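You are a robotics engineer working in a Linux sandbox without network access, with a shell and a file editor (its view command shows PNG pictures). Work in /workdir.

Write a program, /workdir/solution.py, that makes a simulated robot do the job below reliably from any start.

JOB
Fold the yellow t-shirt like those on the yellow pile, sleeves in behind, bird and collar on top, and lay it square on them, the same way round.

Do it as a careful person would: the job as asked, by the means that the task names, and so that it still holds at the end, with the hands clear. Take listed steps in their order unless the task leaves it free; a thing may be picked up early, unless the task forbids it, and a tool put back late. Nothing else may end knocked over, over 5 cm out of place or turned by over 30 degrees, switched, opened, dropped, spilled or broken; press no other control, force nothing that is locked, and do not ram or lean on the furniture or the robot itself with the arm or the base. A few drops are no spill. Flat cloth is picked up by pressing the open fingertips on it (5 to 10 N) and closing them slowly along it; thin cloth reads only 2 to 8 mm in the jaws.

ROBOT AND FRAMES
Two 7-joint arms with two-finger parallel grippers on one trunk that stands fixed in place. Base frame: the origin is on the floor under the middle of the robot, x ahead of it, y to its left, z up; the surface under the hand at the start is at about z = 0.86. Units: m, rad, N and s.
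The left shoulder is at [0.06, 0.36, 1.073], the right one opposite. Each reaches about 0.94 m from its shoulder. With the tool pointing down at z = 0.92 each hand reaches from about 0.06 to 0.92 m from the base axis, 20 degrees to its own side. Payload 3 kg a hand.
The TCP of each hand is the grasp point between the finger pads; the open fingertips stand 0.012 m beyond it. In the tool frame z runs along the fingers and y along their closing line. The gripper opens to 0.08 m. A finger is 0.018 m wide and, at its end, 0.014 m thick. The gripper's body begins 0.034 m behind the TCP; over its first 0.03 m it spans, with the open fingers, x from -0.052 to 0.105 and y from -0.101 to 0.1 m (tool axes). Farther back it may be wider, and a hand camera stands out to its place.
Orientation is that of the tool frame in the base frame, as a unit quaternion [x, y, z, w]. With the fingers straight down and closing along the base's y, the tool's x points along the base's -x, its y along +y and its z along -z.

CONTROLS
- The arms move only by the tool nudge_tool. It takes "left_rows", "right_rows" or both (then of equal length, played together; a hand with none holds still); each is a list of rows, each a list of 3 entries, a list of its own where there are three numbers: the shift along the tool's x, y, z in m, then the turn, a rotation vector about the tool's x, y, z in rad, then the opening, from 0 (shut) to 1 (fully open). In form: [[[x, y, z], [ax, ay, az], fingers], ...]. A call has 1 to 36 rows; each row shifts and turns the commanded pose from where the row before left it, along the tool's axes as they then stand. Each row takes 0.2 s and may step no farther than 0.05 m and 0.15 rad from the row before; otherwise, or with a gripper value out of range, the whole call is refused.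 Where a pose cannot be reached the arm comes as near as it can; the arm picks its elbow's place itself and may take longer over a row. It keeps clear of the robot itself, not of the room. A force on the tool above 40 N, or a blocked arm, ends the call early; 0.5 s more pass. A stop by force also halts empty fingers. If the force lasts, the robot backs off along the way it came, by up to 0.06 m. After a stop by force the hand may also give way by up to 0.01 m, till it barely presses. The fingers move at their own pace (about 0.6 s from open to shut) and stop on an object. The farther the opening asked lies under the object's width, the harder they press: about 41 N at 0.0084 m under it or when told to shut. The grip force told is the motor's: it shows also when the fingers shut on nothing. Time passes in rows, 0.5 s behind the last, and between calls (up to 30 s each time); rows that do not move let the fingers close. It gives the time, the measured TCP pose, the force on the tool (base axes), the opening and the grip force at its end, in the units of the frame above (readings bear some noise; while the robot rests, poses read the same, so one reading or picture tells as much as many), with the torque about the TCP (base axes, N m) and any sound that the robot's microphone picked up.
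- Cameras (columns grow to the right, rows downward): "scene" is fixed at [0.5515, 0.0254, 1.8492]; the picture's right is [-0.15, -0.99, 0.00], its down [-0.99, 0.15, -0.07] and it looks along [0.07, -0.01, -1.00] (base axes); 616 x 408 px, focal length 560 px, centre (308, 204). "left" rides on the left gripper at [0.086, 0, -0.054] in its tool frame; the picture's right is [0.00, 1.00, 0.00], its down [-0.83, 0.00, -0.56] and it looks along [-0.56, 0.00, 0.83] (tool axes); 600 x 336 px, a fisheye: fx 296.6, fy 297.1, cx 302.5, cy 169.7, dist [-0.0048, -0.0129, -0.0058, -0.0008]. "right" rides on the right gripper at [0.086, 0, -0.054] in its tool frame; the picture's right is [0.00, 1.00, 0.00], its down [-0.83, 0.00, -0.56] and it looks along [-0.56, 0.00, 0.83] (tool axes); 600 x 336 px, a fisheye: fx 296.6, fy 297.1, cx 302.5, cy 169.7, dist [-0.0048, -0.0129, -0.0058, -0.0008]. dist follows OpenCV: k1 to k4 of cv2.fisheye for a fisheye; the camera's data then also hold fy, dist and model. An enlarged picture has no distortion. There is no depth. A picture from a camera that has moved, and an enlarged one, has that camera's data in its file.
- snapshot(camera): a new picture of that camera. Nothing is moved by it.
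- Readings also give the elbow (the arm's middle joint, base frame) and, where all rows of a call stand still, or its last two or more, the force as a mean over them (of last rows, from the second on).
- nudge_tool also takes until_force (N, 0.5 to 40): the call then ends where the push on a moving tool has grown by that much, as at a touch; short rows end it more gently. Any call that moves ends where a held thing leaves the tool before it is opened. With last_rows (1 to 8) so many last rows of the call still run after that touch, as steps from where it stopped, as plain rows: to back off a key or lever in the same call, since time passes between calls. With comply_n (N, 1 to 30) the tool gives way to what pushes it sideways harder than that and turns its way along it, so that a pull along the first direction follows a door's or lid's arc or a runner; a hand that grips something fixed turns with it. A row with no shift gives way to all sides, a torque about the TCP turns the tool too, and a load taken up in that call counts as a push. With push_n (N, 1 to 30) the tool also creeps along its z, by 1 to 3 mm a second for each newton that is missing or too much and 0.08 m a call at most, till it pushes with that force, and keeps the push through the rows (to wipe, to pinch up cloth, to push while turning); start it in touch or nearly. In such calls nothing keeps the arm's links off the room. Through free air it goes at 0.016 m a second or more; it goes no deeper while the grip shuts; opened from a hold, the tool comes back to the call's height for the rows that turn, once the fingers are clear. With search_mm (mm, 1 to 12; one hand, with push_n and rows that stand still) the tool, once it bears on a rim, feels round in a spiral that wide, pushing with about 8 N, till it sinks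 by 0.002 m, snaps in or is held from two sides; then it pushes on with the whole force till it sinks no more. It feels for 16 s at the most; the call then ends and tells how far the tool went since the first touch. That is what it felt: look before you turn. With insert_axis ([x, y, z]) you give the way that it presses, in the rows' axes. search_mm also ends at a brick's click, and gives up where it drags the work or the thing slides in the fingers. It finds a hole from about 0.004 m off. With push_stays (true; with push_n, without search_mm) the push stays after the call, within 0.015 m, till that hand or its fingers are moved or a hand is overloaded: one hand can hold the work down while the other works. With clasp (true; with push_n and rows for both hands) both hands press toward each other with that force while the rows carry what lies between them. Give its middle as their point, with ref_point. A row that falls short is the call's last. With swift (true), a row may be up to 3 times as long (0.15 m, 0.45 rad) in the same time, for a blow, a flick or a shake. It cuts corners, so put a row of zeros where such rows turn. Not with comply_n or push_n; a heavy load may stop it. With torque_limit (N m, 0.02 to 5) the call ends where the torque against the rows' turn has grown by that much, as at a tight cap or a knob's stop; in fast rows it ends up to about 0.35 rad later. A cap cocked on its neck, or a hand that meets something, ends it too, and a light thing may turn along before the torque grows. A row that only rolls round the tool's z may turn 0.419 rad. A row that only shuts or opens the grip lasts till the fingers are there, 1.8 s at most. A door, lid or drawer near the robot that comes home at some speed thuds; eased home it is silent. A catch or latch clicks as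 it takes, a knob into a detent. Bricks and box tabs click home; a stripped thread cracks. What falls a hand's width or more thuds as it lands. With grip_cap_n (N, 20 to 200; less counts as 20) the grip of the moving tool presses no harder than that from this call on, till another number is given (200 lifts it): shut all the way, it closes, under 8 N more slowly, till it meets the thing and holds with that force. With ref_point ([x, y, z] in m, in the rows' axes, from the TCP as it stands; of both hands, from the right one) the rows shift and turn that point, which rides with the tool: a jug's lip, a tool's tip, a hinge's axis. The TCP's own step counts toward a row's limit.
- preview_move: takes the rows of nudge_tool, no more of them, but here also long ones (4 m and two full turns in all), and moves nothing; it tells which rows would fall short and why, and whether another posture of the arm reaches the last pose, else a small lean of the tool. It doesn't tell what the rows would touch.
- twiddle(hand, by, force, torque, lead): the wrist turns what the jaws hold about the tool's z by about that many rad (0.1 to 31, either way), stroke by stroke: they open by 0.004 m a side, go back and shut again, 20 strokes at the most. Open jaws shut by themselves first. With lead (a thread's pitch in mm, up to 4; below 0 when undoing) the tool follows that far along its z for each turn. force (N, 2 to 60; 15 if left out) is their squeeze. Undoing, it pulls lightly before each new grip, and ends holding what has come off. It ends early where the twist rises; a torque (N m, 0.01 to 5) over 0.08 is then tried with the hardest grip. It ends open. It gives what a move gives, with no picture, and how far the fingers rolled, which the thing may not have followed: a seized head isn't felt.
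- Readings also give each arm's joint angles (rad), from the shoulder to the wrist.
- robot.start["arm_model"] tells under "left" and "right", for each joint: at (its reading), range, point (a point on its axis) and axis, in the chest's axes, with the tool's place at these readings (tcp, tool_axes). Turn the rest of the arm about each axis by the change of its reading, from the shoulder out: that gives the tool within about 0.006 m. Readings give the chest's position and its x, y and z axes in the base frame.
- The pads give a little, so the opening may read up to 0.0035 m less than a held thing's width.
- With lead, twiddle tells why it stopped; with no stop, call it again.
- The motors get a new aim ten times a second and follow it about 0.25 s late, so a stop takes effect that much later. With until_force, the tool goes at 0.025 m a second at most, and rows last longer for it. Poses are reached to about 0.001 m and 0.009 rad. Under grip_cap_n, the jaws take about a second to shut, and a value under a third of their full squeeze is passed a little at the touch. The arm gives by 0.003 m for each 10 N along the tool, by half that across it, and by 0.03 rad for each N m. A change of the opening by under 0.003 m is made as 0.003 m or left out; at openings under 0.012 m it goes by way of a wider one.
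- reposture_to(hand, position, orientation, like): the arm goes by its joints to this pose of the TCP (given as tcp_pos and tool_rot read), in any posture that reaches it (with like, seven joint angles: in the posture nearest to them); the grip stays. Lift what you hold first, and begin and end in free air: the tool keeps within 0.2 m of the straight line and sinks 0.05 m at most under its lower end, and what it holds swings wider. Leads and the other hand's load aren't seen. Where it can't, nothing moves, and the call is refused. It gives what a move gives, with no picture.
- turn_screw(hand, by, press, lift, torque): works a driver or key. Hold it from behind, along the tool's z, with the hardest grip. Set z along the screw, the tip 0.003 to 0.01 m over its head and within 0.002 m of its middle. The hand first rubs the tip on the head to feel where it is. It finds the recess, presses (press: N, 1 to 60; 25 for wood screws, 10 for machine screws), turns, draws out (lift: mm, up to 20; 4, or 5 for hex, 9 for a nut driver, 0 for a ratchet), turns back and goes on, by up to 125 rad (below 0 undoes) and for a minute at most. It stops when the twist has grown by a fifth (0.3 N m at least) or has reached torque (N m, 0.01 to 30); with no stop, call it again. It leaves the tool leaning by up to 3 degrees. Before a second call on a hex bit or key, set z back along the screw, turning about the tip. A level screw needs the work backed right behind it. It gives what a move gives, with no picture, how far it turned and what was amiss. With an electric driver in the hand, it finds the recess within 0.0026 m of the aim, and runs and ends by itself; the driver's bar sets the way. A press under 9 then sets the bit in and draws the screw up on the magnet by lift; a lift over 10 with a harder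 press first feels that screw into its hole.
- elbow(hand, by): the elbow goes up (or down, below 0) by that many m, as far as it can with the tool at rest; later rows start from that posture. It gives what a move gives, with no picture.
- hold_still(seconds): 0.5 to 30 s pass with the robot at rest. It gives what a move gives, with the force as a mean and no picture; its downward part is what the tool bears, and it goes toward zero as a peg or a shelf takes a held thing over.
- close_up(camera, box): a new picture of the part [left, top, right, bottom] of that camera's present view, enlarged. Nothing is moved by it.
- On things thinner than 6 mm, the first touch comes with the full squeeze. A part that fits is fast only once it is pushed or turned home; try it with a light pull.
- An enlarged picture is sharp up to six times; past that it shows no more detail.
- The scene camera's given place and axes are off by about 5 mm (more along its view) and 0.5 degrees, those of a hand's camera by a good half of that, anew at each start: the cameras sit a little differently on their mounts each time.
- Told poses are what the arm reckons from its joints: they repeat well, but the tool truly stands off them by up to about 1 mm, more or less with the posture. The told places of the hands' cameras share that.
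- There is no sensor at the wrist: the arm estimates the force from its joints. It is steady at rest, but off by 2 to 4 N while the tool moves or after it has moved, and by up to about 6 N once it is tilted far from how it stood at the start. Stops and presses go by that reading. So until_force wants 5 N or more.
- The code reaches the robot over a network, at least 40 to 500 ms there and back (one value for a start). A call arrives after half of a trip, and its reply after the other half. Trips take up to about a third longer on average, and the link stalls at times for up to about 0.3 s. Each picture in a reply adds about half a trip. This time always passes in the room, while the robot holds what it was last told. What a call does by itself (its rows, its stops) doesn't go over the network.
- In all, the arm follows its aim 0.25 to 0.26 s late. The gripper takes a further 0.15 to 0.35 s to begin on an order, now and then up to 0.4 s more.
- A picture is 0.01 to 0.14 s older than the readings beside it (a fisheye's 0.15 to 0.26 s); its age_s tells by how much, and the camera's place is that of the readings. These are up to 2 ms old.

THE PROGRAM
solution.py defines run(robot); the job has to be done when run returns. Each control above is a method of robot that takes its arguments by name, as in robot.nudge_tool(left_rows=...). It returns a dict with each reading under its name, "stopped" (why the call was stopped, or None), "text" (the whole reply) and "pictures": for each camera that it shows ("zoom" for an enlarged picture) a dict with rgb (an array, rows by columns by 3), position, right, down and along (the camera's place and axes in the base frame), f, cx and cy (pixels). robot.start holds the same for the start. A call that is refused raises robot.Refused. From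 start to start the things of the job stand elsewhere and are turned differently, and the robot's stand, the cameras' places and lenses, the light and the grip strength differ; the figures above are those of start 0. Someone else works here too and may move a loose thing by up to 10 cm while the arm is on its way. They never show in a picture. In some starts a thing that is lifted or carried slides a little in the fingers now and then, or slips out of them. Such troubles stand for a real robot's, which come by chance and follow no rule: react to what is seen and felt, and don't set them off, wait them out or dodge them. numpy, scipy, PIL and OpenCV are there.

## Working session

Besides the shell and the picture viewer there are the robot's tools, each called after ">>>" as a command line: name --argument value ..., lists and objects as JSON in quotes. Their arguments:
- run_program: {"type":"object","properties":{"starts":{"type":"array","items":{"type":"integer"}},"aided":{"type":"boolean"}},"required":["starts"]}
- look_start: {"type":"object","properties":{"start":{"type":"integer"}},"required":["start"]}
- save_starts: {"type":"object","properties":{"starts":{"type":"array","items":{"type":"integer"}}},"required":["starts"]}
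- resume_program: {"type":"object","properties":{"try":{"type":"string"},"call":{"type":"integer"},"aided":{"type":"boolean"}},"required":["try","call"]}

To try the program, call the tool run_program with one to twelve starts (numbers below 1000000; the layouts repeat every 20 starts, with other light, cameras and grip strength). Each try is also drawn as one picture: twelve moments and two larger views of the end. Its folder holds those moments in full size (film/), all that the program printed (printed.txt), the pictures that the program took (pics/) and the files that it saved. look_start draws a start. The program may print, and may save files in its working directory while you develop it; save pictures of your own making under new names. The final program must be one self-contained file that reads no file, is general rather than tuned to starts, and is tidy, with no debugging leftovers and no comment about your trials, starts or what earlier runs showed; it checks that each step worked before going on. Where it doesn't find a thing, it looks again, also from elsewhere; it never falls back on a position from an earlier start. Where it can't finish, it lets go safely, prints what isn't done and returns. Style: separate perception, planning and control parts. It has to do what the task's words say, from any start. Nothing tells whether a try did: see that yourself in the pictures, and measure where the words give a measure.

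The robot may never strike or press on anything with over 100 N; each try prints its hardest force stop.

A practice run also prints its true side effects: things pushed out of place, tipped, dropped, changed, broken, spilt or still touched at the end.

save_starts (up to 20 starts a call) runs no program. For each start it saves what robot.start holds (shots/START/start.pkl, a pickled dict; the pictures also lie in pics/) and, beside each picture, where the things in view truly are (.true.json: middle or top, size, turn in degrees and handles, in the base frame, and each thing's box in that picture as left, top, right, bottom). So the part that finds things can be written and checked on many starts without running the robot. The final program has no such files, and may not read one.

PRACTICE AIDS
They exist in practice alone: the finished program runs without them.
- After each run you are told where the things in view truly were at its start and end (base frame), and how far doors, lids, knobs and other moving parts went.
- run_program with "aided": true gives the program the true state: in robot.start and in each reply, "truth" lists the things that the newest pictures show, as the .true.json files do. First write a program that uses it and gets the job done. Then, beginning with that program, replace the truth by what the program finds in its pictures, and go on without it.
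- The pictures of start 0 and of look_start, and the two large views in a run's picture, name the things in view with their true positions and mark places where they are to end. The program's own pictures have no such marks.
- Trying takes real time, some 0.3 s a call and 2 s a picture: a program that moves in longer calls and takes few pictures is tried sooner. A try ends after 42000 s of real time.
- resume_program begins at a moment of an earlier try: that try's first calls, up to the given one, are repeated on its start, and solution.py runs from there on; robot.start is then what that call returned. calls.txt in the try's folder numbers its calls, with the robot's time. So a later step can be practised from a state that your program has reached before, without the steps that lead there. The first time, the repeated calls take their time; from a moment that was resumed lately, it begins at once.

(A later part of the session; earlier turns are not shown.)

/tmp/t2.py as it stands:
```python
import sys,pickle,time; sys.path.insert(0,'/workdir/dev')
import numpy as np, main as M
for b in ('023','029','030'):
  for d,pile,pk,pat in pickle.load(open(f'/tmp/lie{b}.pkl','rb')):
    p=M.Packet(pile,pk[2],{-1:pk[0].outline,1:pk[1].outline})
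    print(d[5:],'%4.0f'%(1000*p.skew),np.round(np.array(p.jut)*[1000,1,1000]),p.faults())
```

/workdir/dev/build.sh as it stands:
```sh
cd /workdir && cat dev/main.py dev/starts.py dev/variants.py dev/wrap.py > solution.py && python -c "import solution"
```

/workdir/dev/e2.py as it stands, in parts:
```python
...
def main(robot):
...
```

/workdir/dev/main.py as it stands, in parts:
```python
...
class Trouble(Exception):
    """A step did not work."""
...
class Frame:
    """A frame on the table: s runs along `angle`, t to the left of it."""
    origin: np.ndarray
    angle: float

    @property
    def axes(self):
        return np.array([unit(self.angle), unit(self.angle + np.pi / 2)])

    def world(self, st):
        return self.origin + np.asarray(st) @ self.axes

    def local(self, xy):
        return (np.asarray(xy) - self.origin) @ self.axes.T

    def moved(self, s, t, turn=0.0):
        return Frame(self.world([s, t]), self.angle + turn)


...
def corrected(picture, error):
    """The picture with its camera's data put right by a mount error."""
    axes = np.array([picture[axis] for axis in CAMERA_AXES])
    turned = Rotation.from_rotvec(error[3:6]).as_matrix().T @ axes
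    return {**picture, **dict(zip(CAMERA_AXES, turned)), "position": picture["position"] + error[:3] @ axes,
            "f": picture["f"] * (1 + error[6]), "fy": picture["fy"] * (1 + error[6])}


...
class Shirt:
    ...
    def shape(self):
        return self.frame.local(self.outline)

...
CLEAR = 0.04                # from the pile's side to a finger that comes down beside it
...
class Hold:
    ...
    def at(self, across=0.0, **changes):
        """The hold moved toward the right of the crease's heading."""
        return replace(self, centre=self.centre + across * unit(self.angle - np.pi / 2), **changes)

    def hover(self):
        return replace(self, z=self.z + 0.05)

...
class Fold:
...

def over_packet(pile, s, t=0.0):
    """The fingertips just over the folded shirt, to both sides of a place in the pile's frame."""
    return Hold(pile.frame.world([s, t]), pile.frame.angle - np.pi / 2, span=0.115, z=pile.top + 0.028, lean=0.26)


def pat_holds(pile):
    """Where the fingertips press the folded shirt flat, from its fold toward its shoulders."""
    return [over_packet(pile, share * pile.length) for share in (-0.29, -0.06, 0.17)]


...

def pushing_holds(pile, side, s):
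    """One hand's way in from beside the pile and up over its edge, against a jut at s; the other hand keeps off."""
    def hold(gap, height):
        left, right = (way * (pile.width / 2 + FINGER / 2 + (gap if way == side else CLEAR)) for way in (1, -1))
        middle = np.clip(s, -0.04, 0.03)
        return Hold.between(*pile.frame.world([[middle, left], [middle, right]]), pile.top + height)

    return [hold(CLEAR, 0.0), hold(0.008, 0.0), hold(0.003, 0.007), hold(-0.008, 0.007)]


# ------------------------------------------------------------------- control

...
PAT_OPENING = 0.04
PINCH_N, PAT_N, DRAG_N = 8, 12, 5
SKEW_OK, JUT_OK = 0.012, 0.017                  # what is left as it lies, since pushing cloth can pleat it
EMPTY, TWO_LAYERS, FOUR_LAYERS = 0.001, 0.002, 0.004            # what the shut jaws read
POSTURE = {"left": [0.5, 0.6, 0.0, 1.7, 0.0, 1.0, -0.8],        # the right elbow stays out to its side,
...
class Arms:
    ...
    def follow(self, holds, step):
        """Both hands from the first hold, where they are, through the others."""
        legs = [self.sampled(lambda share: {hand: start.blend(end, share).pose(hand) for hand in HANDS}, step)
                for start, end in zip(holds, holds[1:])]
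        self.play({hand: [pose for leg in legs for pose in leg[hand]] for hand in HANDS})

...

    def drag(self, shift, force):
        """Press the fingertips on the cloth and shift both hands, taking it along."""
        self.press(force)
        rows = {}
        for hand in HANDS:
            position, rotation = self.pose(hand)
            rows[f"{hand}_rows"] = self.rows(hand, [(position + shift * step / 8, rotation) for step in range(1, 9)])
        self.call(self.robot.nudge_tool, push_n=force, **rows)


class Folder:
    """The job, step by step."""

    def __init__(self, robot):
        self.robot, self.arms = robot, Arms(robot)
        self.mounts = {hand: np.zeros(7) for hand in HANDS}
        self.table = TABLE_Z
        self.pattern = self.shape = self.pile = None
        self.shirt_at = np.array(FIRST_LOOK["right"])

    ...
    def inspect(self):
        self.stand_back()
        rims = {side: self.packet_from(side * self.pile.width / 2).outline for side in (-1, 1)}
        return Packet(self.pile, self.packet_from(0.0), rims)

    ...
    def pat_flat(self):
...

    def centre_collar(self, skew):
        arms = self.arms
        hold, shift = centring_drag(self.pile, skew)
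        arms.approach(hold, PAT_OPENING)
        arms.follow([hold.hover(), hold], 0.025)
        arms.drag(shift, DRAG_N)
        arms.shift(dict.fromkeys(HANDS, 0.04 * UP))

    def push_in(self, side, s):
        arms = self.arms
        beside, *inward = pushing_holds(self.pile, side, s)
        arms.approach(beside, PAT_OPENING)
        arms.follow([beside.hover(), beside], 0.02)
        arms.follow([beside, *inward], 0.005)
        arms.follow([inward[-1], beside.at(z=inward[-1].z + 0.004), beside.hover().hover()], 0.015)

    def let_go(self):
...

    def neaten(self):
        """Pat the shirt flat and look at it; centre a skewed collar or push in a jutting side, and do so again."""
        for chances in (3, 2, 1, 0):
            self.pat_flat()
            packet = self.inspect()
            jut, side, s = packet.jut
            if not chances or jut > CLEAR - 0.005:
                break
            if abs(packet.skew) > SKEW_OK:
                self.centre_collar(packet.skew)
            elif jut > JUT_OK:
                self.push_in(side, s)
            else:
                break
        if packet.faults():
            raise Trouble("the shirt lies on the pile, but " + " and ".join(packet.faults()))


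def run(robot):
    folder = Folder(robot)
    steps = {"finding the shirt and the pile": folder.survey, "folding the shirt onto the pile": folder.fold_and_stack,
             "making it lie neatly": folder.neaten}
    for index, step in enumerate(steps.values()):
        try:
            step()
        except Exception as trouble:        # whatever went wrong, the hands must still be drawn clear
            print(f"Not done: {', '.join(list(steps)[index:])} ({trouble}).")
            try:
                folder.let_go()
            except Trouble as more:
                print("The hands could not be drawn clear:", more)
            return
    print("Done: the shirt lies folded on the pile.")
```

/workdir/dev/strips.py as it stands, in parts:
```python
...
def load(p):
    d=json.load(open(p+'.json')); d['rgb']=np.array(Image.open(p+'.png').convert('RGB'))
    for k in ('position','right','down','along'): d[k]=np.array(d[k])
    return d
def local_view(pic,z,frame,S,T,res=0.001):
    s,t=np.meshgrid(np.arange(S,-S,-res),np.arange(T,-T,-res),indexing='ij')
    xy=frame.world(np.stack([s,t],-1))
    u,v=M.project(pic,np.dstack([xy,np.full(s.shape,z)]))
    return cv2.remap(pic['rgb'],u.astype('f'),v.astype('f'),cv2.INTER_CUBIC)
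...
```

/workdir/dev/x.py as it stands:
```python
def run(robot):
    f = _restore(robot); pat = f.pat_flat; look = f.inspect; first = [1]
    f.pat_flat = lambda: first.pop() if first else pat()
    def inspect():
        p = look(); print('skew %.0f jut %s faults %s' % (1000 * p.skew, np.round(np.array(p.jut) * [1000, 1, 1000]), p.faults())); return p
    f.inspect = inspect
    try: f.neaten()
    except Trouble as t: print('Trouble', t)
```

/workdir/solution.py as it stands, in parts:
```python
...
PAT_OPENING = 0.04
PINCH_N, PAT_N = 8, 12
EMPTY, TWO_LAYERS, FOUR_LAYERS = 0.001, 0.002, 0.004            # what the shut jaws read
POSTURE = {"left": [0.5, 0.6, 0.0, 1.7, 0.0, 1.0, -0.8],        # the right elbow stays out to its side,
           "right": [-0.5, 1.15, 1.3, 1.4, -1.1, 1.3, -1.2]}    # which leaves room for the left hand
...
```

```bash
cd /workdir && cp dev/main.py dev/main_drag.py && python - <<'EOF'
p='dev/main.py'; s=open(p).read(); old9=open('dev/main_v9.py').read()
def swap(old,new):
    global s
    assert s.count(old)==1,old
    s=s.replace(old,new)
def cut(a,b,new=''):
    global s
    i=s.index(a); j=s.index(b,i); s=s[:i]+new+s[j:]
cut('    @property\n    def skew(self):','    @property\n    def jut(self):','''    @property
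    def skew(self):
        """How far to the left of the pile's middle the collar lies, by its two tips."""
        s, t = self.pile.frame.local(self.patch.outline).T
        return np.mean([t[np.argmax(np.where(side * t > 0, s, -1.0))] for side in (1, -1)])

''')
pat=old9[old9.index('def pat_holds(pile):'):old9.index('# ------------------------------------------------------------------- control')]
cut('def over_packet(','def pushing_holds(',pat)
swap('hold(-0.008, 0.007)]','hold(-0.012, 0.007)]')
swap('''PINCH_N, PAT_N, DRAG_N = 8, 12, 5
SKEW_OK, JUT_OK = 0.012, 0.017                  # what is left as it lies, since pushing cloth can pleat it
''','''PINCH_N, PAT_N = 8, 12
JUT_OK = 0.02                                   # a smaller overhang is left, since pushing cloth in can pleat it
''')
cut('    def drag(self, shift, force):','\nclass Folder:')
cut('    def centre_collar(self, skew):','    def push_in(')
swap('''    def push_in(self, side, s):
''','''    def push_in(self, side, s):
        """Push the cloth that juts over one side of the pile back onto it."""
''')
swap('''        arms.follow([inward[-1], beside.at(z=inward[-1].z + 0.004), beside.hover().hover()], 0.015)
''','''        arms.follow([inward[-1], beside.at(z=inward[-1].z + 0.004), beside.at(z=beside.z + 0.1)], 0.015)
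''')
cut('    def neaten(self):','def run(robot):','''    def neaten(self):
        """Pat the shirt flat and look at it; push in a side that juts out, and pat and look again."""
        for pushes_left in (2, 1, 0):
            self.pat_flat()
            packet = self.inspect()
            jut, side, s = packet.jut
            if not (pushes_left and JUT_OK < jut < CLEAR - 0.004):
                break
            self.push_in(side, s)
        faults = packet.faults()
        if faults:
            raise Trouble("the shirt lies on the pile, but " + " and ".join(faults))


''')
open(p,'w').write(s)
EOF
awk 'length>120' dev/main.py; diff dev/main_v9.py dev/main.py; python /tmp/t2.py | grep -v '\[\]$'; cat dev/main.py dev/state278.py dev/x_head.py dev/x.py > solution.py && python -c "import solution"
```

```text
304a305,309
>     def overhangs(self, outline):
>         """How far an outline reaches over the collar end, the other end, the left side and the right side."""
>         s, t = self.frame.local(outline).T
>         return np.array([s.max(), -s.min(), t.max(), -t.min()]) - np.repeat([self.length, self.width], 2) / 2
> 
342,359c347,378
< def faults(packet, rims, pile):
<     """What is not neat about the folded shirt on the pile, from its patch and its outlines seen over each side."""
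<     def overhangs(slab, outline):
<         s, t = slab.frame.local(outline).T
<         return np.array([s.max(), -s.min(), t.max(), -t.min()]) - np.repeat([slab.length, slab.width], 2) / 2
< 
<     own = Slab.measure(packet.outline, pile.frame.angle)
<     over_pile = overhangs(pile, packet.outline)
<     bird = packet.bird
<     checks = {
<         "its edges are off the pile's": np.abs(over_pile).max() > 0.025,
<         "its size is not the pile's": np.abs(over_pile[::2] + over_pile[1::2]).max() > 0.025,
<         "something sticks out": overhangs(own, packet.outline).max() > 0.015,
<         "something hangs over the pile's side": any(overhangs(pile, rim)[2:].max() > 0.025 for rim in rims),
<         "its bird is creased or out of place": bird is None or bird.area < 0.85 * pile.bird_area
<         or distance(pile.frame.local(bird.centre), pile.bird_centre) > 0.025,
<     }
<     return [fault for fault, found in checks.items() if found]
---
> @dataclass
> class Packet:
>     """The folded shirt on the pile: its patch seen from over its middle, and its outline from over each side."""
>     pile: Pile
>     patch: Blob
>     rims: dict
> 
>     @property
>     def skew(self):
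>         """How far to the left of the pile's middle the collar lies, by its two tips."""
>         s, t = self.pile.frame.local(self.patch.outline).T
>         return np.mean([t[np.argmax(np.where(side * t > 0, s, -1.0))] for side in (1, -1)])
> 
>     @property
>     def jut(self):
>         """The farthest that the cloth reaches over a side of the pile: by how much, on which side and at which s."""
>         return max((side * t - self.pile.width / 2, side, s)
>                    for side, rim in self.rims.items() for s, t in self.pile.frame.local(rim))
> 
>     def faults(self):
>         """What is not neat about it."""
>         pile, outline, bird = self.pile, self.patch.outline, self.patch.bird
>         over_pile = pile.overhangs(outline)
>         checks = {
>             "its edges are off the pile's": max(np.abs(over_pile).max(), self.jut[0]) > 0.025,
>             "its size is not the pile's": np.abs(over_pile[::2] + over_pile[1::2]).max() > 0.025,
>             "something sticks out": Slab.measure(outline, pile.frame.angle).overhangs(outline).max() > 0.015,
>             "its collar is off the middle": abs(self.skew) > 0.018,
>             "its bird is creased or out of place": bird is None or bird.area < 0.85 * pile.bird_area
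>             or distance(pile.frame.local(bird.centre), pile.bird_centre) > 0.025,
>         }
>         return [fault for fault, found in checks.items() if found]
364a384,385
> FINGER = 0.018              # a finger's width
> CLEAR = 0.04                # from the pile's side to a finger that comes down beside it
576a598,607
> def pushing_holds(pile, side, s):
>     """One hand's way in from beside the pile and up over its edge, against a jut at s; the other hand keeps off."""
>     def hold(gap, height):
>         left, right = (way * (pile.width / 2 + FINGER / 2 + (gap if way == side else CLEAR)) for way in (1, -1))
>         middle = np.clip(s, -0.04, 0.03)
>         return Hold.between(*pile.frame.world([[middle, left], [middle, right]]), pile.top + height)
> 
>     return [hold(CLEAR, 0.0), hold(0.008, 0.0), hold(0.003, 0.007), hold(-0.012, 0.007)]
> 
> 
582a614
> JUT_OK = 0.02                                   # a smaller overhang is left, since pushing cloth in can pleat it
680a713,719
>     def approach(self, hold, opening, order=HANDS):
>         """One hand after the other to high above a hold, then both down to just over it, with the jaws set."""
>         for hand in order:
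>             self.travel(hand, hold.aloof().pose(hand))
>         self.opening = opening
>         self.follow([hold.aloof(), hold.at(z=hold.z + 0.08), hold.hover()], 0.035)
> 
831a871,875
>     def inspect(self):
>         self.stand_back()
>         rims = {side: self.packet_from(side * self.pile.width / 2).outline for side in (-1, 1)}
>         return Packet(self.pile, self.packet_from(0.0), rims)
> 
837,840c881
<         for hand in reversed(HANDS):
<             arms.travel(hand, hold.aloof().pose(hand))
<         arms.opening = opening
<         arms.follow([hold.aloof(), hold.at(z=hold.z + 0.08), hold.hover()], 0.035)
---
>         arms.approach(hold, opening, HANDS[::-1])
867a909,928
>     def pat_flat(self):
>         arms = self.arms
>         arms.opening = PAT_OPENING
>         for hold in pat_holds(self.pile):
>             above = hold.at(z=hold.z + 0.028)
>             arms.reach(above, 0.025)
>             arms.reach(hold, 0.025)
>             arms.press(PAT_N)
>             arms.reach(above, 0.02)
>         arms.follow([above, above.aloof()], 0.03)
> 
>     def push_in(self, side, s):
>         """Push the cloth that juts over one side of the pile back onto it."""
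>         arms = self.arms
>         beside, *inward = pushing_holds(self.pile, side, s)
>         arms.approach(beside, PAT_OPENING)
>         arms.follow([beside.hover(), beside], 0.02)
>         arms.follow([beside, *inward], 0.005)
>         arms.follow([inward[-1], beside.at(z=inward[-1].z + 0.004), beside.at(z=beside.z + 0.1)], 0.015)
> 
932,948c993,1004
<     def pat_flat(self):
<         arms = self.arms
<         arms.opening = PAT_OPENING
<         for hold in pat_holds(self.pile):
<             above = hold.at(z=hold.z + 0.028)
<             arms.reach(above, 0.025)
<             arms.reach(hold, 0.025)
<             arms.press(PAT_N)
<             arms.reach(above, 0.02)
<         arms.follow([above, above.aloof()], 0.03)
< 
<     def inspect(self):
<         self.stand_back()
<         rims = [self.packet_from(side * self.pile.width / 2).outline for side in (-1, 1)]
<         found = faults(self.packet_from(0.0), rims, self.pile)
<         if found:
<             raise Trouble("the shirt lies on the pile, but " + " and ".join(found))
---
>     def neaten(self):
>         """Pat the shirt flat and look at it; push in a side that juts out, and pat and look again."""
>         for pushes_left in (2, 1, 0):
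>             self.pat_flat()
>             packet = self.inspect()
>             jut, side, s = packet.jut
>             if not (pushes_left and JUT_OK < jut < CLEAR - 0.004):
>                 break
>             self.push_in(side, s)
>         faults = packet.faults()
>         if faults:
>             raise Trouble("the shirt lies on the pile, but " + " and ".join(faults))
954c1010
<              "patting it flat": folder.pat_flat, "making sure that it lies neatly": folder.inspect}
---
>              "making it lie neatly": folder.neaten}
023_start148    5 [10. -1. 38.] ["its edges are off the pile's"]
023_start154   21 [12.  1. 56.] ['its collar is off the middle']
030_start275  -20 [15. -1. 52.] ['its collar is off the middle']
```

>>> resume_program --try "030_start278" --call 135

```text
start 278: the program ran to its end; ended at 378 s after 37 calls; force stops 0; side effects: none; picture: runs/037_start278/film.png
truly, at the start (base frame, m): yellow t-shirt middle [0.635, -0.179, 0.862], its own corners (two of the hem, then the upper outer ends) [[0.804, -0.33, 0.862], [0.829, -0.062, 0.865], [0.567, 0.037, 0.863], [0.528, -0.38, 0.863]], the middle of its top edge [0.475, -0.165, 0.862], 100% lying open; folded yellow t-shirt middle [0.577, 0.3, 0.898], turned -76.0 degrees; folded yellow t-shirt middle [0.585, 0.312, 0.878], turned -78.0 degrees; shirt pile board middle [0.586, 0.308, 0.881], turned -77.0 degrees
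truly, at the end (base frame, m): yellow t-shirt middle [0.57, 0.304, 0.92], its own corners (two of the hem, then the upper outer ends) [[0.634, 0.368, 0.917], [0.657, 0.267, 0.915], [0.606, 0.299, 0.914], [0.632, 0.318, 0.921]], the middle of its top edge [0.652, 0.316, 0.91], 29% lying open; folded yellow t-shirt middle [0.577, 0.3, 0.898], turned -76.0 degrees; folded yellow t-shirt middle [0.585, 0.312, 0.878], turned -78.0 degrees; shirt pile board middle [0.586, 0.308, 0.881], turned -77.0 degrees; separated paint bottle middle [0.88, 0.25, 0.908], turned 90.0 degrees; blunt pencil middle [0.851, 0.35, 0.864], turned -84.0 degrees; blunt pencil middle [0.851, 0.39, 0.864], turned -87.0 degrees; separated paint bottle middle [0.88, 0.18, 0.908], turned 90.0 degrees; blunt pencil middle [0.851, 0.43, 0.864], turned -90.0 degrees; airbrush colour cup middle [0.88, 0.07, 0.876], turned 90.0 degrees
truly, parts that move: painting bench top far left drawer slides from 0 (shut) to 601 (open) mm: 0 at the start, 0 to 0 on the way, 0 at the end; painting bench top left drawer slides from 0 (shut) to 601 (open) mm: 0 at the start, 0 to 0 on the way, 0 at the end; ultrasonic run key slides from 0 (shut) to 4 (open) mm: -0 at the start, -0 to -0 on the way, -0 at the end; painting bench bottom left drawer slides from 0 (shut) to 601 (open) mm: 0 at the start, 0 to 0 on the way, 0 at the end; painting bench bottom far left drawer slides from 0 (shut) to 601 (open) mm: 0 at the start, 0 to 0 on the way, 0 at the end; paint shaker cup turns from 0 (shut) to 360 (open) degrees: -0 at the start, -0 to -0 on the way, -0 at the end; shavings drawer slides from 0 (shut) to 78 (open) mm: 0 at the start, 0 to 0 on the way, 0 at the end
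skew -3 jut [22.  1. 55.] faults []
skew -6 jut [13.  1. 49.] faults []
```

```bash
cd /workdir && cp dev/main.py solution.py && python -c "import solution" && cat runs/037_start278/printed.txt && ls runs/037_start278/pics && python - <<'EOF'
import sys,glob,json,runpy; sys.path.insert(0,'/workdir/dev')
import numpy as np, cv2, main as M
from strips import load, local_view
S=runpy.run_path('dev/state278.py')['_STATE']; mount=np.array(S['mounts']['left']); n=18
T=json.load(open(f'shots/{n}/pics/000_left.true.json'))['things']+json.load(open(f'shots/{n}/pics/000_scene.true.json'))['things']
pl=max([x for x in T if x['name'].startswith('folded')],key=lambda x:x['centre'][2]); fr=M.Frame(np.array(pl['centre'][:2]),np.radians(pl['yaw']+90))
L=sorted(glob.glob('runs/037_start278/pics/*_left.png')); c=0.0005; ims=[]
for p in (L[-4],L[-1]):
    im=local_view(M.corrected(load(p[:-4]),mount),0.925,fr,0.12,0.12,c)[...,::-1].copy(); m=im.shape[0]/2
    for a,b,col in ((0.089,0.0815,(255,255,255)),(0.114,0.1065,(0,0,255))): cv2.rectangle(im,(int(m-b/c),int(m-a/c)),(int(m+b/c),int(m+a/c)),col,1)
    ims.append(im)
cv2.imwrite('/tmp/x.png',np.hstack(ims))
EOF
```

```text
skew -3 jut [22.  1. 55.] faults []
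skew -6 jut [13.  1. 49.] faults []
168_left.json
168_left.png
173_left.json
173_left.png
176_left.json
176_left.png
178_left.json
178_left.png
205_left.json
205_left.png
207_left.json
207_left.png
209_left.json
209_left.png
```

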